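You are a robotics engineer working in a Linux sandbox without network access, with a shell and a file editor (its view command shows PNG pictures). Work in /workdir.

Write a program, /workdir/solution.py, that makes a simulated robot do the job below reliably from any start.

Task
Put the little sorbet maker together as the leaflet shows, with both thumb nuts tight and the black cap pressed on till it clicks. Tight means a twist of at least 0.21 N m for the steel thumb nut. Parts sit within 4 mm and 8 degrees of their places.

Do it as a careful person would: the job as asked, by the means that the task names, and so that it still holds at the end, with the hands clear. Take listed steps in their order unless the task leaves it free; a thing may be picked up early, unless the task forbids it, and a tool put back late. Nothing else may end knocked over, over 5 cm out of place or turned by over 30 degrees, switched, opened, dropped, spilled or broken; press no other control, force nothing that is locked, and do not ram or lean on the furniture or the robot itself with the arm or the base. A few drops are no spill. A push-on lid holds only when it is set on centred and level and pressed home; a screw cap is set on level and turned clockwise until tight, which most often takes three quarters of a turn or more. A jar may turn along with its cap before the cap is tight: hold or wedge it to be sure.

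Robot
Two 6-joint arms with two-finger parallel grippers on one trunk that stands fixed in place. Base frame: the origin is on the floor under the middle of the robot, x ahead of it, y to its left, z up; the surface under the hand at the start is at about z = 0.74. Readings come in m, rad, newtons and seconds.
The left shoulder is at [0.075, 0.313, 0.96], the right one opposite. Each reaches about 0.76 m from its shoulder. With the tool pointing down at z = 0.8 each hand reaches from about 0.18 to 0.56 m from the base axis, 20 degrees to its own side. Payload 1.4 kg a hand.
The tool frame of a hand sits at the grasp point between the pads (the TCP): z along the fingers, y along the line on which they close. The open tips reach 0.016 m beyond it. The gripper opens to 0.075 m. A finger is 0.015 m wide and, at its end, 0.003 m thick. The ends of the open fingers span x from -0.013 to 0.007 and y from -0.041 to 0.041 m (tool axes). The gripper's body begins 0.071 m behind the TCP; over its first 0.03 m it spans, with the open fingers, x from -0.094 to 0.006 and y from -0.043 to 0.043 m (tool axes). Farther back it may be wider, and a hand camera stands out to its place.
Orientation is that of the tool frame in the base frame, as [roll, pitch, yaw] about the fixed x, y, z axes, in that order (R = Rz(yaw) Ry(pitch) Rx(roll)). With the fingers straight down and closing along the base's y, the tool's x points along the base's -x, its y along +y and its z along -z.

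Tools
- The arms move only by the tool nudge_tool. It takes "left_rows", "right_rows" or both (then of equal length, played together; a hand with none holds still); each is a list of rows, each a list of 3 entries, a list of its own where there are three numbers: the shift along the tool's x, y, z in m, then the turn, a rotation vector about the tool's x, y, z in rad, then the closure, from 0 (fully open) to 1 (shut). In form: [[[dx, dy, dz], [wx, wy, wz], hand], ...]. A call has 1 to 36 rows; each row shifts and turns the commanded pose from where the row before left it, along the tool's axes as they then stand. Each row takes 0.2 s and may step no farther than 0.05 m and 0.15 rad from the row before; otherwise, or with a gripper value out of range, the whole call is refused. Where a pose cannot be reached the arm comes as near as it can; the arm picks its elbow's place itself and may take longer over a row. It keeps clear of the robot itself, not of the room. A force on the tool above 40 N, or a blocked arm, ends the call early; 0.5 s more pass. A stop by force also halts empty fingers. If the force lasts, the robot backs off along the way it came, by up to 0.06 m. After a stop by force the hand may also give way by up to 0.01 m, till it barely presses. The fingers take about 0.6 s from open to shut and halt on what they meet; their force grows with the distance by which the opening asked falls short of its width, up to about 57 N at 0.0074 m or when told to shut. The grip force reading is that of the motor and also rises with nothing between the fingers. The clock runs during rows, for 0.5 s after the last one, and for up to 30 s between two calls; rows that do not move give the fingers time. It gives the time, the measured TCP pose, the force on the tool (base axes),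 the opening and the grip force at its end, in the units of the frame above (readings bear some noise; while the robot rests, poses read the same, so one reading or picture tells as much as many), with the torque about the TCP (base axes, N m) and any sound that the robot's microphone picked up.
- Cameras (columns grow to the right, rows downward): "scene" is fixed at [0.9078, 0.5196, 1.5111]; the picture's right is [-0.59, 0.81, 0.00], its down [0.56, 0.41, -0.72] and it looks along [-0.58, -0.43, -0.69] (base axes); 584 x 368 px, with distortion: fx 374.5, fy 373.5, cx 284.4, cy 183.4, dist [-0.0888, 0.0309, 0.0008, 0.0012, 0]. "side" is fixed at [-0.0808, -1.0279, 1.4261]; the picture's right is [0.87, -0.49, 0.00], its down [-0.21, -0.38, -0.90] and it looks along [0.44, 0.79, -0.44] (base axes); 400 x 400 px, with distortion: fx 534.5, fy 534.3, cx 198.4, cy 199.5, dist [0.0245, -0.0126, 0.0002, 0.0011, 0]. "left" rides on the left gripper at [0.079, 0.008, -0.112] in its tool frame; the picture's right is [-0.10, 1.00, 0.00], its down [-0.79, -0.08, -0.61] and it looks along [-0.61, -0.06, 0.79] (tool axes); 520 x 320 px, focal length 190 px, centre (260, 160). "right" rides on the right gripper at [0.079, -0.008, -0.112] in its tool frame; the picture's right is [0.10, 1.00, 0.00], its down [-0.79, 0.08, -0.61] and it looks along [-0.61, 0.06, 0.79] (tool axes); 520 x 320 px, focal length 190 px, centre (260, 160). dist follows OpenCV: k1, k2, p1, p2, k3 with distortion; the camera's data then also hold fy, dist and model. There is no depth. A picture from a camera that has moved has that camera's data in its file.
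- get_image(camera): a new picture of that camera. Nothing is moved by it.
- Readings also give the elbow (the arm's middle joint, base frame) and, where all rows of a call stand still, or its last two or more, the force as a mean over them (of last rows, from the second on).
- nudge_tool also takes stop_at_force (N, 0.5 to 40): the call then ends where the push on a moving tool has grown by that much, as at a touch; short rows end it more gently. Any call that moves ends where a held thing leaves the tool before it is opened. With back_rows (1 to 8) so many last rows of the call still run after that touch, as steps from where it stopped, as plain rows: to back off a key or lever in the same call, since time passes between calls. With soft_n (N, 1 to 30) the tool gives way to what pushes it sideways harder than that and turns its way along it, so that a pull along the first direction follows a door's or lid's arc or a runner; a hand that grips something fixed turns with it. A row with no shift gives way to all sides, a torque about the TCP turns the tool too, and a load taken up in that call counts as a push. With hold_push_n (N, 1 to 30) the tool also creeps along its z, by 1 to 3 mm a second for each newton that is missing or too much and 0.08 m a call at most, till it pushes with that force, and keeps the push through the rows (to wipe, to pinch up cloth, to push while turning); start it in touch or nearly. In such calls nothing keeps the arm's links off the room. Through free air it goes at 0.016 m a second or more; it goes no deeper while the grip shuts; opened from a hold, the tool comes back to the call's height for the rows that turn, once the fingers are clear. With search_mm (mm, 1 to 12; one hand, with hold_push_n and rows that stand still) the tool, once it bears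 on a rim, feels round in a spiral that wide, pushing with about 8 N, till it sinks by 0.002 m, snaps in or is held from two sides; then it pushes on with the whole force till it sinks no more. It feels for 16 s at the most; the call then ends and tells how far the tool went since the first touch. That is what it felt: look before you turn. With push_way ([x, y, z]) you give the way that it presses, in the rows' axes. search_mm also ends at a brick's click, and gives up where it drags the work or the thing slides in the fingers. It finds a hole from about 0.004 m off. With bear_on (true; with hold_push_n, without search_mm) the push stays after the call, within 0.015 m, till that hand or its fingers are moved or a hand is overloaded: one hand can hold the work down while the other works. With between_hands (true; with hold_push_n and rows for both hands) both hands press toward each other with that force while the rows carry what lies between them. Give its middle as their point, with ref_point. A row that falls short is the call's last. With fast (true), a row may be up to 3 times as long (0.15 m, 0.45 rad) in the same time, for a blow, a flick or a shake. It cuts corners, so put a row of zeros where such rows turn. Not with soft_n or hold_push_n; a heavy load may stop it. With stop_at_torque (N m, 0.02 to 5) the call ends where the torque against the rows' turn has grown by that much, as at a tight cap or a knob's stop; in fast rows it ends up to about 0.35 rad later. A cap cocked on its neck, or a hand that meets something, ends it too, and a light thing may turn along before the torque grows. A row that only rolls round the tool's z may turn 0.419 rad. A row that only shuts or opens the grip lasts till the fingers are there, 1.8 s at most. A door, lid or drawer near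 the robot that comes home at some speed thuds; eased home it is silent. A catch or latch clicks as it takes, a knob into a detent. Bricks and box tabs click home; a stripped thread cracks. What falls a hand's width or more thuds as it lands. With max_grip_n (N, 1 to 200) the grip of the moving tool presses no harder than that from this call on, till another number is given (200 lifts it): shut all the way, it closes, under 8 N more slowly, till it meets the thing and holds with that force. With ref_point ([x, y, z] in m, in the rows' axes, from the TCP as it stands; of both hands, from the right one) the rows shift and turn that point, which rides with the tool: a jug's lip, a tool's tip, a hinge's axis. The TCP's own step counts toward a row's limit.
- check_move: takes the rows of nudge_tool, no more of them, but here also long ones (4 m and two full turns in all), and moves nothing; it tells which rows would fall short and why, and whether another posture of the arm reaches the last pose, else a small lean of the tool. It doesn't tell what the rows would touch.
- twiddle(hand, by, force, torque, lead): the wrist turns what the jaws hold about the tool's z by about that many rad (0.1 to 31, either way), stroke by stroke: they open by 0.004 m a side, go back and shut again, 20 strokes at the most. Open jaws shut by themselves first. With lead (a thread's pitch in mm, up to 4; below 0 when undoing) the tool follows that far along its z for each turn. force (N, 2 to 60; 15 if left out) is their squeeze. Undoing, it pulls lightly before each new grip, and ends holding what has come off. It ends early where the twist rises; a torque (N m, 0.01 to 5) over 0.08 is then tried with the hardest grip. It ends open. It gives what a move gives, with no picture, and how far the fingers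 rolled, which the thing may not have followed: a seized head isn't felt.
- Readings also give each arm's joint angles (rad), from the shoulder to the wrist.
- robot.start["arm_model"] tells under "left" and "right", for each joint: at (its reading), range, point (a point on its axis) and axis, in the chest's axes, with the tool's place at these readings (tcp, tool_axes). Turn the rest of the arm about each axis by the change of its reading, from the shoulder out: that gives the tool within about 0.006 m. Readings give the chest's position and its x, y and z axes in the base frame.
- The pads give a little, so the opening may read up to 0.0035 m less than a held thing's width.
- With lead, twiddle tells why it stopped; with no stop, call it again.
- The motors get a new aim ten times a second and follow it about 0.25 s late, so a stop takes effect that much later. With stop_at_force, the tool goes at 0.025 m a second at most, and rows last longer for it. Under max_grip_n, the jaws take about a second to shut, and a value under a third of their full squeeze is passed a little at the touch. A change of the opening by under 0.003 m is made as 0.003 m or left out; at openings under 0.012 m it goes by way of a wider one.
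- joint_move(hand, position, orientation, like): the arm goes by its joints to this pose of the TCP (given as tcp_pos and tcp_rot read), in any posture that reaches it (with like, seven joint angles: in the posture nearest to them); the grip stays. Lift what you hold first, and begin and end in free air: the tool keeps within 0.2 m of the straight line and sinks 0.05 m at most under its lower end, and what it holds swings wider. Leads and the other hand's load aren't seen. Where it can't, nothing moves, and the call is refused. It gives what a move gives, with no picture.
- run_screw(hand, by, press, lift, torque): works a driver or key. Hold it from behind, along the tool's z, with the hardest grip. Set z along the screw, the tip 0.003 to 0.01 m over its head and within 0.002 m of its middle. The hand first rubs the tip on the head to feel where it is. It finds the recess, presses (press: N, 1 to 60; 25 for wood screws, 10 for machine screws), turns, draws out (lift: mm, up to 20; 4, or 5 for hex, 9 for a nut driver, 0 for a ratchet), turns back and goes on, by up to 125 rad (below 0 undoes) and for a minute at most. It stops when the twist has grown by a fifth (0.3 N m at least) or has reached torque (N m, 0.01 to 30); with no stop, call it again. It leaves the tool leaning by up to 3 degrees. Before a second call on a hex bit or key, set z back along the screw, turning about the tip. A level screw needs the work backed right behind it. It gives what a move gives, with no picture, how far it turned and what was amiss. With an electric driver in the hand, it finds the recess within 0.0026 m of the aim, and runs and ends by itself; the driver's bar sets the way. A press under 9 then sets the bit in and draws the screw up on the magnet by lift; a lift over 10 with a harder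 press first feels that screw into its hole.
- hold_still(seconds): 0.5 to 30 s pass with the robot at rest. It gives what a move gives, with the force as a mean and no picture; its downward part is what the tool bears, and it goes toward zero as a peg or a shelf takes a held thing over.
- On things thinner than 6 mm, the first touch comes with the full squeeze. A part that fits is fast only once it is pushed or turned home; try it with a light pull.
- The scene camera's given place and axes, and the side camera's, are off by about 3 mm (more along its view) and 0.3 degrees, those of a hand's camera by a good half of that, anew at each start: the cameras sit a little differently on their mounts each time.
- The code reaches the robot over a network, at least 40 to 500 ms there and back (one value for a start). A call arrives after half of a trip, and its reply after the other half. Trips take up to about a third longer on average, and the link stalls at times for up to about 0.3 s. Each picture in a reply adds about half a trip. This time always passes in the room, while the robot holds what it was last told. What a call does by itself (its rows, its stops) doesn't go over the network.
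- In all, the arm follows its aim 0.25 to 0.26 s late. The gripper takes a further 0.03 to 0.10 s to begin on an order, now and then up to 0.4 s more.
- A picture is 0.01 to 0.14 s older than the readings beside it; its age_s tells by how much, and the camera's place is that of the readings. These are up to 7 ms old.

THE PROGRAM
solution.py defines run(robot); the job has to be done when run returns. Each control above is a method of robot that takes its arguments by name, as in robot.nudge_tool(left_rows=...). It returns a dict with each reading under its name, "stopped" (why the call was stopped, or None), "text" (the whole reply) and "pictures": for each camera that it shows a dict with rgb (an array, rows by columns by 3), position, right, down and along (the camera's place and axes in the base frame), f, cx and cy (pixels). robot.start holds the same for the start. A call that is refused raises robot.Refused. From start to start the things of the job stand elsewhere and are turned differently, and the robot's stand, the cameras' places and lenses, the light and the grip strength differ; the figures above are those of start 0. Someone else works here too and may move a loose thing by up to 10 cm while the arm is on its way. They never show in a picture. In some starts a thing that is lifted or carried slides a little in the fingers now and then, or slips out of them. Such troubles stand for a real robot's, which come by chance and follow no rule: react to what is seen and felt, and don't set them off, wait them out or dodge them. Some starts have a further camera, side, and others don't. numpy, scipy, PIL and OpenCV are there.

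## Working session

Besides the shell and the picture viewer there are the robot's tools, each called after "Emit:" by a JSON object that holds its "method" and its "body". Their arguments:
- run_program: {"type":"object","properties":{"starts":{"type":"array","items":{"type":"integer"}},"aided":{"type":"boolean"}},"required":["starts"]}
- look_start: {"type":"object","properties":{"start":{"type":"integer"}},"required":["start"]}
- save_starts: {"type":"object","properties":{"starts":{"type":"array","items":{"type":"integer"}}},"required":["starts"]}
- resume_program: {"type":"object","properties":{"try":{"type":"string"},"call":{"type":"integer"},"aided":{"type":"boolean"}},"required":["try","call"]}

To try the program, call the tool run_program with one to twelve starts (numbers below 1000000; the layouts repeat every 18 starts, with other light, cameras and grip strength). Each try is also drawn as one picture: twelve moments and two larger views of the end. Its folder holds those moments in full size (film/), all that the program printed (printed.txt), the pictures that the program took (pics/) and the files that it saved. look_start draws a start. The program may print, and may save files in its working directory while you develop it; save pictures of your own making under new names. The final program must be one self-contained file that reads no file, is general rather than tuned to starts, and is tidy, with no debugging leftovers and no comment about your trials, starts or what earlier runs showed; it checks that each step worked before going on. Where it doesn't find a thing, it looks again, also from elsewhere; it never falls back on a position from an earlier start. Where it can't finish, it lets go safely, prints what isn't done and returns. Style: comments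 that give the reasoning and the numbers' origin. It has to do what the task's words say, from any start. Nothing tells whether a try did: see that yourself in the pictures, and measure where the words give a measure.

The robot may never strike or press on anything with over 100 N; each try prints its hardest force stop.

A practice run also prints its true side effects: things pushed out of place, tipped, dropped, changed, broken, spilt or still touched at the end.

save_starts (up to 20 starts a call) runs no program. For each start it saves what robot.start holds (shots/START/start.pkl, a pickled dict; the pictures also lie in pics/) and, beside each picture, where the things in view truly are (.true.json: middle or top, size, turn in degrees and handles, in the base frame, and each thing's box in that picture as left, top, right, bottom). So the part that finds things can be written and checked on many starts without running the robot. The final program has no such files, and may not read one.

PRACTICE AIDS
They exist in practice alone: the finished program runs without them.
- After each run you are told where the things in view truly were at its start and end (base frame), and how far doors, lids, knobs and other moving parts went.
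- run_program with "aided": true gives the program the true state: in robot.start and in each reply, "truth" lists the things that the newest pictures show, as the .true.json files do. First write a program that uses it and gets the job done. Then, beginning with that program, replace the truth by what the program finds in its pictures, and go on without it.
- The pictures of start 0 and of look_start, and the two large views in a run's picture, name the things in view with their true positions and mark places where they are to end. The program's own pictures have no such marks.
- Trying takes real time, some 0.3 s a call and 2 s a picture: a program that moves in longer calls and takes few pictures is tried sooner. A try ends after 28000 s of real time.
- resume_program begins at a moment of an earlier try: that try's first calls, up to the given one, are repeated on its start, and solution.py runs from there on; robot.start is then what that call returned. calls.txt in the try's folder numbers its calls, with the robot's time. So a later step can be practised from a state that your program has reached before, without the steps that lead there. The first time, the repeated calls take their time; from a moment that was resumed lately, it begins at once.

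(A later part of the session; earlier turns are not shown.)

```bash
cd /workdir; ls; wc -l src/*.py
```

```text
__pycache__
ba0.py
base.py
build.sh
dev.py
devlib.py
fit0.py
kin.py
mock.py
mont.py
pics
rec.py
runs
shots
solution.py
src
src_bak1
src_bak2
start0
sub.py
t1.py
t10.py
t2.py
t3.py
t4.py
t5.py
t6.py
t7.py
t8.py
t9.py
tmp
up.py
   116 src/a_math.py
    74 src/b_kin.py
   185 src/c_arm.py
   231 src/d_view.py
   215 src/e_shape.py
    86 src/f_parts.py
   246 src/g_fit.py
    67 src/h_find.py
   119 src/h_plan.py
   137 src/i_grasp.py
   287 src/j_scene.py
   497 src/k_job.py
  2260 total
```

```bash
cd /workdir; cat src/a_math.py src/b_kin.py src/c_arm.py
```

```text
import contextlib
import copy
import dataclasses
import functools
import itertools

import cv2
import numpy as np
from scipy import sparse
from scipy.ndimage import maximum_filter1d
from scipy.sparse.csgraph import connected_components
from scipy.spatial import ConvexHull
from scipy.spatial.transform import Rotation

# ----------------------------------------------------------------------------
# Geometry helpers. A pose is a 4x4 matrix; most helpers also take stacks.
# ----------------------------------------------------------------------------
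EX, EY, EZ = np.eye(3)
DEG = np.pi / 180
MM = 0.001


def unit(v):
    return v / np.maximum(np.linalg.norm(v, axis=-1, keepdims=True), 1e-12)


def norm(v):
    return np.linalg.norm(v, axis=-1)


def wrap(angle, period=2 * np.pi):
    return (angle + period / 2) % period - period / 2


def shift(*xyz):
    """Pose that shifts by a vector, or by x, y, z."""
    v = np.asarray(xyz[0] if len(xyz) == 1 else xyz, float)
    T = np.broadcast_to(np.eye(4), v.shape[:-1] + (4, 4)).copy()
    T[..., :3, 3] = v
    return T


def spin(axis, angle):
    """Pose that turns about the coordinate axis 0, 1 or 2."""
    angle = np.asarray(angle, float)
    T = np.broadcast_to(np.eye(4), angle.shape + (4, 4)).copy()
    i, j = (axis + 1) % 3, (axis + 2) % 3
    T[..., i, i] = T[..., j, j] = np.cos(angle)
    T[..., j, i] = np.sin(angle)
    T[..., i, j] = -np.sin(angle)
    return T


def make_pose(position, R):
    T = shift(position)
    T[..., :3, :3] = R
    return T


def inv(T):
    R = np.swapaxes(T[..., :3, :3], -1, -2)
    return make_pose(-(R @ T[..., :3, 3:])[..., 0], R)


def apply(T, points):
    return points @ np.swapaxes(T[..., :3, :3], -1, -2) + (T[..., None, :3, 3] if T.ndim > 2 else T[:3, 3])


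def moved(T, step):
    """T shifted by step[:3] and turned about its own origin by step[3:] (base axes)."""
    return make_pose(T[:3, 3] + step[:3], Rotation.from_rotvec(step[3:]).as_matrix() @ T[:3, :3])


def difference(A, B):
    """The step for which moved(B, step) is A."""
    return np.r_[A[:3, 3] - B[:3, 3], Rotation.from_matrix(A[:3, :3] @ B[:3, :3].T).as_rotvec()]


def carried(lever):
    """How a step of a pose shifts and turns another that is fixed to it, lever away (6x6)."""
    return np.block([[np.eye(3), np.cross(np.eye(3), lever).T], [np.zeros((3, 3)), np.eye(3)]])


def heading(T):
    """Turn about the vertical of a pose that stands about upright."""
    return np.arctan2(T[1, 0] - T[0, 1], T[0, 0] + T[1, 1])


def tilt(T):
    return np.arccos(np.clip(T[2, 2], -1, 1))


def upright(position, yaw=0.0):
    return shift(position) @ spin(2, yaw)


def line(A, B, step=0.01, turn=0.05):
    """Poses on the straight way from A (left out) to B."""
    d = difference(B, A)
    n = max(1, int(np.ceil(max(norm(d[:3]) / step, norm(d[3:]) / turn))))
    return np.array([moved(A, d * i / n) for i in range(1, n + 1)])


def grid(reach, step):
    """Points round zero, as far as reach (one number for each axis) and step apart."""
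    axes = [np.arange(-(r // step), r // step + 1) * step for r in np.asarray(reach) + 1e-9]
    return np.stack(np.meshgrid(*axes), -1).reshape(-1, len(axes))


class Trouble(Exception):
    """A step did not work; the text says what was seen or felt."""


class DeadEnd(Exception):
    """As Trouble, where trying again would not help."""


# ----------------------------------------------------------------------------
# Kinematics. Lengths and ranges are those of robot.start["arm_model"]. Both
# arms use the same joint signs here: swing, shoulder, elbow, wrist pitch, wrist
# yaw and roll, all zero with the upper arm upright and the tool pointing ahead.
# ----------------------------------------------------------------------------
SHOULDER = {"left": np.array([0.06, 0.3, 0.96]), "right": np.array([0.06, -0.3, 0.96])}
LINKS = np.array([[0, 0, 0], [0.02, 0, 0], [0, 0, 0.264], [0.245, 0, 0.06], [0.074, 0, 0], [0, 0, 0]])
JOINT_AXES = [2, 1, 1, 1, 2, 0]
FLANGE_TO_TCP = shift(0.1663, 0, -0.044) @ spin(1, np.pi / 2)
# The elbow's lower end is where the arm is almost straight, not its stop.
Q_MIN = np.array([-2.0, -1.53, -1.15, -1.535, -1.535, -2.059])
Q_MAX = np.array([2.0, 2.05, 1.48, 1.535, 1.535, 2.059])
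# Rough masses of the links after the shoulder (kg), only to shape the sag.
LINK_MASS = np.array([1.47, 0.98, 0.47, 0.40, 0.70])
GRAVITY = -9.81 * EZ
NO_LOAD = np.zeros(4)       # a load is its centre in the tool frame and its mass


def joint_frames(side, q):
    """The frames after each joint and, last, the TCP's: shape (..., 7, 4, 4)."""
    T, frames = shift(SHOULDER[side]), []
    for j in range(6):
        T = T @ shift(LINKS[j]) @ spin(JOINT_AXES[j], q[..., j])
        frames.append(T)
    return np.stack(frames + [T @ FLANGE_TO_TCP], -3)


def forward(side, q):
    return joint_frames(side, q)[..., 6, :, :]


def jacobian(frames, point):
    """Shift of a point on the hand and turn of the hand for each joint (6x6)."""
    axes = frames[range(6), :3, JOINT_AXES]
    return np.vstack([np.cross(axes, point - frames[:6, :3, 3]).T, axes.T])


def inverse(side, T):
    """Joint angles with the elbow up; NaN where the pose is too far away."""
    F = T @ inv(FLANGE_TO_TCP)
    wrist = F[..., :3, 3] - SHOULDER[side]
    swing = np.arctan2(wrist[..., 1], wrist[..., 0])
    R = spin(2, -swing) @ F
    pitch = wrap(np.arctan2(-R[..., 2, 0], R[..., 0, 0]) - 1.2) + 1.2
    yaw = np.arcsin(np.clip(R[..., 1, 0], -1, 1))
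    roll = np.arctan2(-R[..., 1, 2], R[..., 1, 1])
    x = np.hypot(wrist[..., 0], wrist[..., 1]) - LINKS[1, 0] - LINKS[4, 0] * np.cos(pitch)
    z = wrist[..., 2] + LINKS[4, 0] * np.sin(pitch)
    upper, fore = LINKS[2, 2], norm(LINKS[3])
    with np.errstate(invalid="ignore"):
        bend = np.arccos((x * x + z * z - upper ** 2 - fore ** 2) / (2 * upper * fore))
    shoulder = np.arctan2(x, z) - np.arctan2(fore * np.sin(bend), upper + fore * np.cos(bend))
    elbow = bend - np.arctan2(LINKS[3, 0], LINKS[3, 2])
    return np.stack([swing, shoulder, elbow, pitch - shoulder - elbow, yaw, roll], -1)


def joint_room(q):
    """Distance to the nearest joint limit (rad); below zero out of reach."""
    return np.nan_to_num(np.minimum(q - Q_MIN, Q_MAX - q), nan=-1).min(-1)


def gravity_torque(frames, load=NO_LOAD, link_mass=LINK_MASS):
    """Torque of the links' weight and of a load on each joint."""
    origins = frames[..., :3, 3]
    hand = apply(frames[..., 6, :, :], np.array([[-0.04, 0, -0.09], load[:3]]))
    centres = np.concatenate([(origins[..., 1:5, :] + origins[..., 2:6, :]) / 2, hand], -2)
    masses = np.r_[link_mass, load[3]]
    torques = []
    for j, first in enumerate([0, 0, 1, 2, 3, 4]):
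        moment = masses[first:] @ (centres[..., first:, :] - origins[..., j, None, :])
        torques.append((frames[..., j, :3, JOINT_AXES[j]] * np.cross(moment, GRAVITY)).sum(-1))
    return np.stack(torques, -1)


# ----------------------------------------------------------------------------
# One arm: its readings, its calibration and the rows that move it.
# ----------------------------------------------------------------------------
# How far a moving joint trails its command, and half the play of its gear
# (rad); both measured by moving single joints to and fro under the camera.
FRICTION_LAG = np.array([5.0, 10.0, 10.0, 8.0, 7.5, 5.0]) * 1e-3
GEAR_PLAY = np.array([2.8, 0.65, 0.3, 0.2, 0.8, 0.8]) * 1e-3
# The joints' springiness (N m/rad), from how far they sag under the parts' weights.
STIFFNESS = np.array([80, 80, 80, 10, 10, 10])
# Half the play that the arm's own weight takes up, and the torque (N m) that it needs for that.
WEIGHT_PLAY = np.array([0, 5.0, 0, 2.0, 1.6, 0]) * 1e-3
PLAY_TORQUE = np.array([1, 0.3, 1, 0.08, 0.08, 1])
# Unknowns of the calibration: joint offsets, sag per N m, the place of the arm's foot and that of the camera
# on its mount. Their expected values and spreads are from fits to some thousand pictures in all postures.
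OFFSET, SAG, FOOT, MOUNT = (slice(6 * i, 6 * i + 6) for i in range(4))
ERROR_MEAN = np.r_[[0, 0, -1, 0, 0, 0], [0, 0.8, 1.05, 4.2, 10.5, 45], [3, 0, -1, 0, -17, 0], [0] * 6] * 1e-3
ERROR_SPREAD = np.r_[[7, 7, 7, 45, 25, 50], [0.001, 0.15, 0.4, 0.5, 1, 10], [11, 3, 3, 3, 6, 3],
                     [1.6, 1.6, 1.6, 2, 2, 6]] * 1e-3
FULL_OPENING = 0.075


def camera_pose(picture):
    u, _, vt = np.linalg.svd(np.array([picture[axis] for axis in ("right", "down", "along")]).T)
    return make_pose(picture["position"], u @ vt)


def camera_mount(side):
    """The hand camera's pose in the tool frame, as the readings have it."""
    sign = 1 if side == "left" else -1
    R = Rotation.from_euler("xyz", [-37.77, 0, 90 + sign * 5.6], degrees=True).as_matrix()
    return make_pose([0.079, sign * 0.0077, -0.1124], R)


class Arm:
    def __init__(self, robot, side):
        self.robot, self.side = robot, side
        self.errors = ERROR_MEAN.copy()
        self.way = np.zeros(6)      # each joint's last direction of travel, -1 to 1
        self.play = np.zeros(6)     # where each gear stands in its play, -1 to 1
        self.bias = np.zeros(6)     # command less reading, apart from friction
        self.skew = np.zeros(6)     # the camera's reading less the tool's, which is constant in the base frame
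        self.closure, self.load = 0.0, NO_LOAD
        self.held = self.grip = None    # the body in the fingers, and its pose in the tool frame
        self.read(robot.start)
        self.aim = forward(side, self.q)    # the commanded pose, which no reading tells
        self.goal = self.q.copy()           # the joint angles that the command should give

    def read(self, reply):
        side = self.side
        R = Rotation.from_euler("xyz", reply[side + "_tcp_rot"]).as_matrix()
        self.q = inverse(side, make_pose(reply[side + "_tcp_pos"], R))
        self.opening = reply[side + "_opening"]
        self.force = np.array(reply[side + "_ft_force"])
        self.torque = np.array(reply[side + "_ft_torque"])
        self.reply = reply
        extra = [l for l in reply.get('text', '').split('\n') if l and not l.startswith(('t:', 'left', 'right', 'chest'))]  #dbg
        if reply is not self.robot.start and (extra or reply['stopped']): print('   >>', reply['t'], reply['stopped'], extra, [k for k in reply if not k.startswith(('left', 'right', 'chest', 'stopped', 'text', 't', 'pictures', 'real'))])  #dbg

    def angles(self, camera):
        """The joint readings that go with a reading of the camera's pose, which is less noisy than the tool's."""
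        return inverse(self.side, moved(camera, -self.skew) @ inv(camera_mount(self.side)))

    def true_frames(self, q, play):
        """Joint frames with the calibration's corrections applied."""
        e = self.errors
        torque = gravity_torque(joint_frames(self.side, q))
        frames = joint_frames(self.side, q + e[OFFSET] + e[SAG] * torque - GEAR_PLAY * play
                              + WEIGHT_PLAY * np.tanh(torque / PLAY_TORQUE))
        foot = shift(SHOULDER[self.side])
        return moved(foot, e[FOOT]) @ inv(foot) @ frames

    def mount(self):
        return moved(camera_mount(self.side), self.errors[MOUNT])

    @property
    def frames(self):
        return self.true_frames(self.q, self.play)

    @property
    def pose(self):
        """Where the TCP truly is."""
        return self.frames[6]

    @property
    def target(self):
        """Where the TCP was last sent."""
        return self.true_frames(self.goal, self.play)[6]

    def solve(self, T, play=0.0):
        """The joint readings at which the TCP truly is at T; NaN out of reach."""
        q = inverse(self.side, T)
        for _ in range(3):
            q = inverse(self.side, forward(self.side, q) @ inv(self.true_frames(q, play)[..., 6, :, :]) @ T)
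        return q

    def reach(self, T):
        """As solve, for poses that the arm has to reach."""
        q = self.solve(T, self.play)
        if not joint_room(q).min() > 0:
            raise Trouble(f"the {self.side} arm cannot reach where it has to go")
        return q

    def command(self, q, push=0.0):
        """The pose to ask for, so that the joints come to rest at q and push with these torques."""
        # The robot makes up for the weight of its links, but not for what the hand holds.
        torque = push - gravity_torque(joint_frames(self.side, q), self.load, np.zeros(5))
        return forward(self.side, np.clip(q + self.bias + FRICTION_LAG * self.way + torque / STIFFNESS, Q_MIN, Q_MAX))

    def rows(self, path, push=0.0):
        """Rows that lead the joints through path."""
        rows = []
        for q, pushing in zip(path, np.broadcast_to(push, (len(path), 6))):
            change = q - self.goal
            self.way = np.clip(self.way + change / 0.003, -1, 1)
            self.play = np.clip(self.play + change / GEAR_PLAY, -1, 1)
            self.goal = q
            for aim in line(self.aim, self.command(q, pushing), 0.048, 0.145):
                # The robot rounds the rows; rounded here already, they add up to a known pose.
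                step = difference(inv(self.aim) @ aim, np.eye(4))
                step = np.r_[step[:3].round(4), step[3:].round(3)]
                rows.append([step[:3].tolist(), step[3:].tolist(), float(self.closure)])
                self.aim = self.aim @ moved(np.eye(4), step)
        return rows

    def finger_rows(self, opening):
        """A row that only moves the fingers; it lasts till they are there."""
        self.closure = float(np.clip(1 - opening / FULL_OPENING, 0, 1))
        return [[[0.0] * 3, [0.0] * 3, self.closure]]

    def play_rows(self, rows, **options):
        """Returns why the rows were stopped early, if they were."""
        for first in range(0, len(rows), 36):
            self.read(self.robot.nudge_tool(**{self.side + "_rows": rows[first:first + 36]}, **options))
            if stopped := self.reply["stopped"]:
                self.relax()
                return stopped
        return None

    def follow(self, path, push=0.0, **options):
        """Play a joint path, 0.2 s a point."""
        return self.play_rows(self.rows(path, push), **options)

    def run(self, path, push=0.0):
        """Play a joint path on which nothing should stop the arm."""
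        if stopped := self.follow(path, push):
            raise Trouble(f"the {self.side} arm was {stopped}")

    def relax(self):
        """Command the hand to where it is; after a stop the robot has changed the command in a way of its own."""
        self.freeze()
        self.aim = self.command(self.goal)
        self.resync()

    def pressing(self):
        """The joint torques that press the held part down with one newton."""
        return -jacobian(self.frames, (self.pose @ self.grip)[:3, 3])[2]

    def learn(self):
        """In free air, take a little of what the joints still miss into the next commands; most of it is chance."""
        self.bias += 0.1 * np.clip(self.goal - self.q, -0.015, 0.015)

    def resync(self):
        """Make sure of the commanded pose: unlike the rows, joint_move takes it as a whole."""
        angles = Rotation.from_matrix(self.aim[:3, :3]).as_euler("xyz")
        with contextlib.suppress(self.robot.Refused):
            self.read(self.robot.joint_move(hand=self.side, position=self.aim[:3, 3].tolist(),
                                            orientation=angles.tolist(), like=self.reply[self.side + "_joint angles"]))

    def glide(self, corners, pace=0.13):
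        """Straight joint moves from corner to corner, each begun and ended gently."""
        path = [self.goal]
        for q in corners:
            n = int(np.ceil(np.abs(q - path[-1]).max() / pace)) + 3
            speeds = np.minimum(np.minimum(np.arange(n) + 0.7, np.arange(n)[::-1] + 0.3) / 2.5, 1)
            path += list(path[-1] + np.outer(np.cumsum(speeds) / speeds.sum(), q - path[-1]))
        return self.follow(path[1:])

    def freeze(self):
        """Command the joints to where they are, so that friction holds those that are not moved next."""
        self.goal, self.way = self.q.copy(), np.zeros(6)

    def straight(self, T, step=0.008):
        """The joint path on which the TCP goes straight from its target to T."""
        return self.reach(line(self.target, T, step, 6 * step))
```

```bash
cd /workdir; cat src/d_view.py src/e_shape.py
```

```text
# ----------------------------------------------------------------------------
# Pictures of the hand cameras, and the calibration of the arms from them.
# ----------------------------------------------------------------------------
# A finger in slices from its tip: z, from x, to x, thickness (tool frame, mm).
FINGER = np.array([[16, -5, 5, 3], [0, -13, 7, 7], [-55, -64, 13, 25], [-69, -94, 13, 27]]) * MM


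def gripper_corners(opening):
    """Corners of the two fingers and of the gripper's body (tool frame)."""
    finger = np.array([[x, opening / 2 + y, z] for z, *xs, thick in FINGER for x in xs for y in (0, thick)])
    body = np.array(list(itertools.product([-0.094, 0.01], [-0.043, 0.043], [-0.069, -0.105])))
    return [finger, finger * [1, -1, 1], body]


GREEN, RED, BLACK = range(3)
# What the calibration leaves unexplained in a picture's pose (m, rad): in its own postures, and in far other ones.
VIEW_SPREAD = np.array([0.4 * MM] * 3 + [0.0008] * 3)
LOOSE_VIEW = np.array([2.5 * MM] * 3 + [0.008] * 3)


class View:
    """A picture of a hand's camera, with the state of the arm when it was taken."""

    def __init__(self, arm, picture):
        self.arm, self.rgb, self.f = arm, picture["rgb"], picture["f"]
        # Array indices count from the middle of the first pixel.
        self.centre = np.array([picture["cx"], picture["cy"]]) - 0.5
        self.reading = camera_pose(picture)
        self.skew = difference(self.reading, forward(arm.side, arm.q) @ camera_mount(arm.side))
        self.q, self.play, self.opening = arm.angles(self.reading), arm.play.copy(), arm.opening
        self.rest = np.zeros(6)
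        self.place(self.rest)
        self.spread, self.blockers = VIEW_SPREAD, []
        self.clear = np.pad(self.free_mask(3)[2:-2, 2:-2], 2)
        # Lightness and colour; the colour counts extra, as green on grey differs in little else.
        smooth = cv2.GaussianBlur(self.rgb.astype(np.float32), (0, 0), 0.6)
        self.colour = cv2.cvtColor(smooth, cv2.COLOR_RGB2YCrCb) * np.float32([1, 1.5, 1.5])
        # How green, red and black each pixel is, up to 255. Wood has under 2.2 times as much red as green.
        r, g, b = np.moveaxis(smooth, 2, 0)
        tints = 14 * (g - r) / (r + g + 20) - 0.7, 8 * (r - 2.2 * g) / (r + g + b + 20) - 0.25, 2.5 - smooth.max(2) / 35
        self.tints = np.uint8(255 * np.clip(np.dstack(tints), 0, 1))
        self.faint = 5.0        # step in colour per pixel at which an edge counts half
        self.field = cv2.GaussianBlur(edge_field(self.colour, self.faint) * (self.clear > 0)[..., None], (0, 0), 0.8)

    def place(self, rest):
        """Set the camera's pose from the calibration and a small rest beyond it."""
        self.frames = self.arm.true_frames(self.q, self.play)
        self.camera = moved(self.frames[6] @ self.arm.mount(), rest)
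        self.tool = self.camera @ inv(self.arm.mount())

    def set_camera(self, camera):
        self.rest = difference(camera, self.frames[6] @ self.arm.mount())
        self.place(self.rest)

    def by_errors(self):
        """Derivative of the camera's pose by the arm's calibration unknowns."""
        position, R = self.camera[:3, 3], self.tool[:3, :3]
        joints = jacobian(self.frames, position)
        foot = carried(position - SHOULDER[self.arm.side])
        return np.hstack([joints, joints * gravity_torque(self.frames), foot, np.kron(np.eye(2), R)])

    def project(self, points):
        """Pixels and depths of points in the base frame."""
        c = (points - self.camera[:3, 3]) @ self.camera[:3, :3]
        return c[..., :2] / np.maximum(c[..., 2:], 1e-3) * self.f + self.centre, c[..., 2]

    def rays(self, pixels):
        c = np.concatenate([(pixels - self.centre) / self.f, np.ones(pixels.shape[:-1] + (1,))], -1)
        return unit(c @ self.camera[:3, :3].T)

    def by_point(self, points):
        """Derivative of the pixels by the points: shape (n, 2, 3)."""
        R = self.camera[:3, :3]
        c = (points - self.camera[:3, 3]) @ R
        z = np.maximum(c[:, 2], 1e-3)[:, None, None]
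        return self.f / z * (R.T[None, :2] - c[:, :2, None] / z * R[:, 2])

    def free_mask(self, margin):
        """Nonzero where the hand's own gripper does not cover the picture."""
        mask = np.full(self.rgb.shape[:2], 255, np.uint8)
        for corners in gripper_corners(self.opening):
            pixels = self.project(apply(self.tool, corners))[0]
            cv2.fillConvexPoly(mask, cv2.convexHull(np.round(pixels).astype(np.int32)), 0)
        mask[280:, 150:370] = 0     # the wrist behind the body
        return cv2.erode(mask, cv2.getStructuringElement(cv2.MORPH_ELLIPSE, (2 * margin + 1,) * 2))


def find_features(view):
    sift = cv2.SIFT_create(1500, contrastThreshold=0.02, enable_precise_upscale=True)
    keys, codes = sift.detectAndCompute(cv2.cvtColor(view.rgb, cv2.COLOR_RGB2GRAY), view.free_mask(9))
    return np.array([key.pt for key in keys]), np.sqrt(codes / codes.sum(1, keepdims=True))


def match_features(a, b, features_a, features_b, gate):
    """Index pairs of like features whose rays pass each other within gate (rad)."""
    (pixels_a, codes_a), (pixels_b, codes_b) = features_a, features_b
    rays_a, rays_b = a.rays(pixels_a), b.rays(pixels_b)
    base = unit(b.camera[:3, 3] - a.camera[:3, 3])
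    possible = ((np.abs(unit(np.cross(base, rays_a)) @ rays_b.T) < gate) & (rays_a @ rays_b.T > 0.5)
                & ((rays_a @ base)[:, None] - rays_b @ base > -gate))
    cost = np.where(possible, 2 - 2 * codes_a @ codes_b.T, 4)
    best, second = np.partition(cost, 1, axis=1)[:, :2].T
    partner = cost.argmin(1)
    i = np.flatnonzero((best < 0.64 * second) & (best < 0.22) & (cost.argmin(0)[partner] == np.arange(len(cost))))
    j = partner[i]
    if gate > 0.05:
        # While the poses are still degrees off, the pairs must agree among themselves.
        if len(i) < 15:
            return i[:0], j[:0]
        _, agree = cv2.findEssentialMat((pixels_a[i] - a.centre) / a.f, (pixels_b[j] - b.centre) / b.f, np.eye(3),
                                        cv2.USAC_ACCURATE, 0.999, 0.8 / a.f)
        keep = agree[:, 0] > 0 if agree is not None and agree.sum() >= 12 else np.zeros(len(i), bool)
        i, j = i[keep], j[keep]
    return i, j


def feature_tracks(views, features, gate):
    """Features that show the same point: view index, point index and pixel of each."""
    starts = np.cumsum([0] + [len(pixels) for pixels, _ in features])
    links = [np.zeros((0, 2), int)]
    for m, n in itertools.combinations(range(len(views)), 2):
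        if views[m].camera[:3, 2] @ views[n].camera[:3, 2] > 0.4:
            i, j = match_features(views[m], views[n], features[m], features[n], gate)
            links.append(np.c_[i + starts[m], j + starts[n]])
    links = np.vstack(links)
    graph = sparse.coo_matrix((np.ones(len(links)), links.T), shape=(starts[-1],) * 2)
    count, point = connected_components(graph, directed=False)
    view = np.repeat(np.arange(len(views)), np.diff(starts))
    size = np.bincount(point)
    distinct = np.bincount(np.unique(point * len(views) + view) // len(views), minlength=count)
    keep = (size[point] >= 2) & (distinct[point] == size[point])
    return view[keep], np.unique(point[keep], return_inverse=True)[1], np.vstack([f[0] for f in features])[keep]


def feature_equations(views, tracks, scale):
    """Normal equations for the cameras' poses, the points triangulated and taken out."""
    view, point, pixels = tracks
    count = point.max() + 1
    origin = np.array([v.camera[:3, 3] for v in views])[view]

    def per_point(values):
        total = np.zeros((count,) + values.shape[1:])
        np.add.at(total, point, values)
        return total

    rays, miss, by_point = np.zeros((len(view), 3)), np.zeros((len(view), 2)), np.zeros((len(view), 2, 3))
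    for k, v in enumerate(views):
        rays[view == k] = v.rays(pixels[view == k])
    across = np.eye(3) - rays[:, :, None] * rays[:, None]
    points = np.linalg.solve(per_point(across) + 1e-7 * np.eye(3), per_point(across @ origin[..., None]))[..., 0]
    depth = np.zeros(len(view))
    for repeat in range(3):
        for k, v in enumerate(views):
            own = view == k
            seen, depth[own] = v.project(points[point[own]])
            miss[own], by_point[own] = seen - pixels[own], v.by_point(points[point[own]])
        in_front = per_point(1.0 * ((depth < 0.08) | (depth > 20)))[point] == 0
        weight = in_front / (1 + (miss ** 2).sum(1) / scale ** 2) ** 2 / 0.3 ** 2
        weighted = np.swapaxes(by_point, 1, 2) * weight[:, None, None]
        spread = np.linalg.inv(per_point(weighted @ by_point) + 0.01 * np.eye(3))
        step = -(spread @ per_point(weighted @ miss[..., None]))[..., 0]
        if repeat < 2:
            points += step
    miss += (by_point @ step[point][..., None])[..., 0]
    by_camera = np.concatenate([-by_point, np.cross(by_point, (points[point] - origin)[:, None])], 2)
    weighted = np.swapaxes(by_camera, 1, 2) * weight[:, None, None]
    coupling = np.zeros((len(views), 6, count, 3))
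    coupling[view, :, point, :] = weighted @ by_point
    coupling = coupling.reshape(-1, count, 3)
    H = -np.einsum("apj,pjk->apk", coupling, spread).reshape(len(coupling), -1) @ coupling.reshape(len(coupling), -1).T
    g = np.zeros(6 * len(views))
    for k in range(len(views)):
        own, block = view == k, slice(6 * k, 6 * k + 6)
        H[block, block] += (weighted[own] @ by_camera[own]).sum(0)
        g[block] = (weighted[own] @ miss[own][..., None]).sum(0)[:, 0]
    return H, g


# The spread of a body's pose when it stands on the table.
STANDING = np.array([0.05, 0.05, 0.5 * MM, 0.003, 0.003, 0.5])


def adjust(arms, views, H, g, bodies=()):
    """One step of the arms' error models, from normal equations for the cameras and for bodies on the table."""
    size, count = len(ERROR_MEAN) * len(arms), len(views)
    A = np.hstack([np.zeros((len(g), size)), np.eye(len(g))])
    for k, view in enumerate(views):
        first = len(ERROR_MEAN) * arms.index(view.arm)
        A[6 * k:6 * k + 6, first:first + len(ERROR_MEAN)] = view.by_errors()
    standing = [difference(b.pose, upright([*b.position[:2], TABLE], heading(b.pose))) for b in bodies]
    off = np.concatenate([arm.errors - ERROR_MEAN for arm in arms] + [view.rest for view in views] + standing)
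    stiffness = np.concatenate([ERROR_SPREAD] * len(arms) + [VIEW_SPREAD] * count + [STANDING] * len(bodies)) ** -2
    step = -np.linalg.solve(A.T @ H @ A + np.diag(stiffness), A.T @ g + stiffness * off)
    for arm, change in zip(arms, np.split(step[:size], len(arms))):
        arm.errors = arm.errors + change
    changes = step[size:].reshape(-1, 6)
    for view, change in zip(views, changes):
        view.rest = view.rest + change
        view.place(view.rest)
    for body, change in zip(bodies, changes[count:]):
        body.pose = moved(body.pose, change)


def calibrate(arms, views):
    """Fit both arms' error models to the features that the pictures share; returns these."""
    for arm in arms:
        arm.skew = np.mean([view.skew for view in views if view.arm is arm], 0)
    for view in views:
        view.q = view.arm.angles(view.reading)
        view.place(view.rest)
    features = [find_features(view) for view in views]
    # The first matches allow for the 6 degrees by which the readings may be off.
    for gate, scales in ((0.14, (8, 6, 4, 3, 2, 1.5, 1, 1)), (0.008, (1, 0.8, 0.8, 0.8))):
        tracks = feature_tracks(views, features, gate)
        if len(tracks[0]) < 50:
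            raise Trouble("the pictures show too little to calibrate the arms")
        for scale in scales:
            adjust(arms, views, *feature_equations(views, tracks, scale))
    return tracks


def level(arms, views, tracks, bodies):
    """Calibrate on, with bodies that stand on the table; that also makes the table level, at its nominal height."""
    for reach in (2, 1.5, 1, 1):
        # The shapes are a few tenths of a millimetre off all over, so their many edges count less.
        H, g = (0.03 * part for part in edge_equations(views, bodies, (), reach))
        by_features, pull = feature_equations(views, tracks, 0.8)
        H[:len(pull), :len(pull)] += by_features
        g[:len(pull)] += pull
        adjust(arms, views, H, g, bodies)

# ----------------------------------------------------------------------------
# Shapes: the edges that a picture should show of a thing, and what it hides.
# ----------------------------------------------------------------------------
class Shape:
    """A thing made of turned and prismatic pieces; sizes are given in mm."""

    def __init__(self, name, spacing=1.5, folds=0):
        self.name, self.spacing = name, spacing * MM
        self.folds = folds      # how often it looks the same in a full turn; 0 if it is round
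        self.points, self.tangents, self.hull = np.zeros((3, 0, 3))     # its sharp edges, and all its extremes
        self.walls, self.discs, self.bends, self.blocks, self.pinches, self.spots = [], [], [], [], [], {}

    def add(self, points, tangents):
        self.points = np.vstack([self.points, points])
        self.tangents = np.vstack([self.tangents, np.broadcast_to(tangents, points.shape)])
        return self.cover(points)

    def cover(self, points):
        self.hull = np.vstack([self.hull, points])
        self.low, self.high = self.hull.min(0), self.hull.max(0)
        self.middle, self.size = (self.low + self.high) / 2, norm(self.high - self.low)
        return self

    def shares(self, length):
        n = max(2, round(length / self.spacing))
        return (np.arange(n) + 0.5) / n

    def edge(self, a, b):
        a, b = np.array(a) * MM, np.array(b) * MM
        return self.add(a + np.outer(self.shares(norm(b - a)), b - a), unit(b - a))

    def outline(self, corners, z):
        for a, b in zip(corners, np.roll(corners, -1, 0)):
            self.edge([*a, z], [*b, z])
        return self

    def ring(self, radius, z, at):
        """Points on a level circle, and their outward directions."""
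        angle = 2 * np.pi * self.shares(2 * np.pi * radius * MM)
        out = np.c_[np.cos(angle), np.sin(angle), 0 * angle]
        return (radius * out + [*at, z]) * MM, out

    def circle(self, radius, z, at=(0, 0)):
        points, out = self.ring(radius, z, at)
        return self.add(points, np.cross(EZ, out))

    def turned(self, profile, at=(0, 0), smooth=()):
        """A piece turned about z from (radius, z) points; smooth ones show only where they are its outline."""
        for i, (radius, z) in enumerate(profile):
            points, out = self.ring(radius, z, at)
            self.cover(points)
            if radius > 0 and i not in smooth:
                self.add(points, np.cross(EZ, out))
            elif radius > 0 and 0 < i < len(profile) - 1:
                normals = [dz * out - dr * EZ for dr, dz in np.diff(profile[i - 1:i + 2], axis=0)]
                self.bends.append((points, np.cross(EZ, out), np.array(normals)))
        for (r0, z0), (r1, z1) in itertools.pairwise(np.array(profile) * MM):
            (self.discs if z0 == z1 else self.walls).append((np.array([*at, 0]) * MM, r0, z0, r1, z1))
        return self

    def prism(self, corners, z0, z1):
        self.outline(corners, z0).outline(corners, z1)
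        for corner in corners:
            self.edge([*corner, z0], [*corner, z1])
        return self.block(np.array([[*corner, z] for corner in corners for z in (z0, z1)]) * MM)

    def box(self, x, y, z):
        return self.prism(rectangle(x, y), *z)

    def block(self, corners):
        """A convex piece (m) that hides things but adds no edges."""
        self.blocks.append(np.unique(ConvexHull(corners).equations.round(6), axis=0))
        return self.cover(corners)

    def slab(self, x, y, z):
        return self.block(np.array(list(itertools.product(x, y, z))) * MM)

    def paint(self, tint, spots):
        """Spots inside the thing that show this tint from every side."""
        self.spots[tint] = np.array(spots) * MM
        return self

    def skin(self):
        """Points about a centimetre apart on the edges and round walls."""
        ring = np.array([[np.cos(a), np.sin(a), 0] for a in np.arange(0, 360, 15) * DEG])
        points = np.vstack([self.points] + [at + (r0 + (r1 - r0) * s) * ring + (z0 + (z1 - z0) * s) * EZ
                                            for at, r0, z0, r1, z1 in self.walls for s in np.linspace(0, 1, 10)])
        return points[np.unique(np.floor(points / 0.012), axis=0, return_index=True)[1]]

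    def pinch(self, centre, axes, width, cost=0.0):
        """A place to grip: its middle, the lines on which the fingers may close there, and its width."""
        for axis in np.atleast_2d(axes):
            self.pinches.append((np.array(centre) * MM, axis, width * MM, cost))
        return self

    def edges_from(self, eye):
        """Sharp edges and the outlines of round walls as seen from eye (own frame)."""
        points, tangents = [self.points], [self.tangents]
        for ring, along, normals in self.bends:
            outline = (normals * (eye - ring)).sum(2).prod(0) < 0
            points.append(ring[outline])
            tangents.append(along[outline])
        for at, r0, z0, r1, z1 in self.walls:
            x, y, z = eye - at
            share = (r0 + (r1 - r0) * (z - z0) / (z1 - z0)) / np.hypot(x, y)
            if z1 > z0 and abs(share) < 1:
                for angle in np.arctan2(y, x) + np.arccos(share) * np.array([-1, 1]):
                    out = np.array([np.cos(angle), np.sin(angle), 0])
                    a, b = at + r0 * out + z0 * EZ, at + r1 * out + z1 * EZ
                    points.append(a + np.outer(self.shares(norm(b - a)), b - a))
                    tangents.append(np.broadcast_to(unit(b - a), points[-1].shape))
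        return np.vstack(points), np.vstack(tangents)

    def hides(self, eye, points):
        """Which points lie behind this shape as seen from eye (own frame)."""
        ray = points - eye
        end = 1 - 1.2 * MM / norm(ray)      # a point on the surface does not hide itself
        hidden = np.zeros(len(points), bool)
        with np.errstate(divide="ignore", invalid="ignore"):
            for at, r0, z0, r1, z1 in self.walls:
                e, slope = eye - at, (r1 - r0) / (z1 - z0)
                radius = r0 + slope * (e[2] - z0)
                a = ray[:, 0] ** 2 + ray[:, 1] ** 2 - (slope * ray[:, 2]) ** 2
                b = ray[:, :2] @ e[:2] - radius * slope * ray[:, 2]
                root = np.sqrt(b * b - a * (e[:2] @ e[:2] - radius ** 2))
                for t in ((-b - root) / a, (-b + root) / a):
                    z = e[2] + t * ray[:, 2]
                    hidden |= (t > 0) & (t < end) & ((z - z0) * (z - z1) < 0)
            for at, r0, z, r1, _ in self.discs:
                t = (z - eye[2]) / ray[:, 2]
                radius = norm((eye - at + t[:, None] * ray)[:, :2])
                hidden |= (t > 0) & (t < end) & ((radius - r0) * (radius - r1) < 0)
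            for faces in self.blocks:
                speed = ray @ faces[:, :3].T
                t = -(faces[:, :3] @ eye + faces[:, 3] + 0.1 * MM) / speed
                hidden |= np.where(speed < 0, t, 0).max(1) < np.minimum(np.where(speed >= 0, t, 1).min(1), end)
        return hidden

    def distance(self, points):
        """Distance of points (own frame) from the surface; below zero inside a block."""
        least = np.full(len(points), np.inf)
        for at, r0, z0, r1, z1 in self.walls + self.discs:
            r, z = np.hypot(points[:, 0] - at[0], points[:, 1] - at[1]) - r0, points[:, 2] - z0
            t = np.clip((r * (r1 - r0) + z * (z1 - z0)) / ((r1 - r0) ** 2 + (z1 - z0) ** 2), 0, 1)
            least = np.minimum(least, np.hypot(r - t * (r1 - r0), z - t * (z1 - z0)))
        for faces in self.blocks:
            least = np.minimum(least, (faces[:, :3] @ points.T + faces[:, 3:]).max(0))
        return least


def rectangle(x, y):
    """Corners from two ranges; a single number is a width about zero."""
    (x0, x1), (y0, y1) = ((-v / 2, v / 2) if np.isscalar(v) else v for v in (x, y))
    return np.array([[x0, y0], [x1, y0], [x1, y1], [x0, y1]])


def hexagon(across_flats):
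    angle = np.arange(6) * 60 * DEG
    return across_flats / np.sqrt(3) * np.c_[np.cos(angle), np.sin(angle)]


class Body:
    """A shape at a pose.

    For a fit it also has the pose at which it is expected (in the frame of its base, if it rides
    on one) and the spread (m, rad; base axes) that it may have about that.
    """

    def __init__(self, shape, pose, spread=None, expected=None, base=None):
        self.shape, self.pose, self.spread = shape, pose, spread
        self.expected, self.base = pose if expected is None else expected, base
        self.score = self.seen = 0.0
        self.lost = False       # whether it has to be looked for anew

    @property
    def position(self):
        return self.pose[:3, 3]


def in_sight(view, points, bodies):
    """Which points are in the picture and hidden neither by bodies nor by a hand."""
    pixels, depth = view.project(points)
    keep = (depth > 0.02) & (sample(view.clear, pixels) > 252)
    eye = view.camera[:3, 3]
    rays = unit(points - eye)
    for body in [*bodies, *view.blockers]:
        # Only rays that pass through the ball round a body need the exact test.
        middle = apply(body.pose, body.shape.middle) - eye
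        near = keep & (middle @ middle - np.maximum(rays @ middle, 0) ** 2 < body.shape.size ** 2 / 4)
        if near.any():
            back = inv(body.pose)
            keep[near] = ~body.shape.hides(apply(back, eye), apply(back, points[near]))
    return keep


def visible_edges(view, body, others):
    """Edge points of body in sight: points, pixels, normals in the picture, weights."""
    points, tangents = body.shape.edges_from(apply(inv(body.pose), view.camera[:3, 3]))
    points, tangents = apply(body.pose, points), tangents @ body.pose[:3, :3].T
    keep = in_sight(view, points, [body, *others])
    points, pixels = points[keep], view.project(points[keep])[0]
    along = (view.by_point(points) @ tangents[keep][..., None])[..., 0]
    # Points that crowd in the picture tell no more than one every 3 pixels would.
    weights = np.minimum(norm(along) * body.shape.spacing / 3, 1)
    return points, pixels, unit(along)[:, ::-1] * [1, -1], weights


def sample(image, pixels):
    """Bilinear look-up; zero outside the picture."""
    flat = pixels.reshape(-1, 2).astype(np.float32)
    grid = np.pad(flat, ((0, -len(flat) % 1024 or 1024), (0, 0))).reshape(-1, 1024, 2)
    values = cv2.remap(image, grid, None, cv2.INTER_LINEAR)
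    return values.reshape(-1, *image.shape[2:])[:len(flat)].reshape(pixels.shape[:-1] + image.shape[2:])
```

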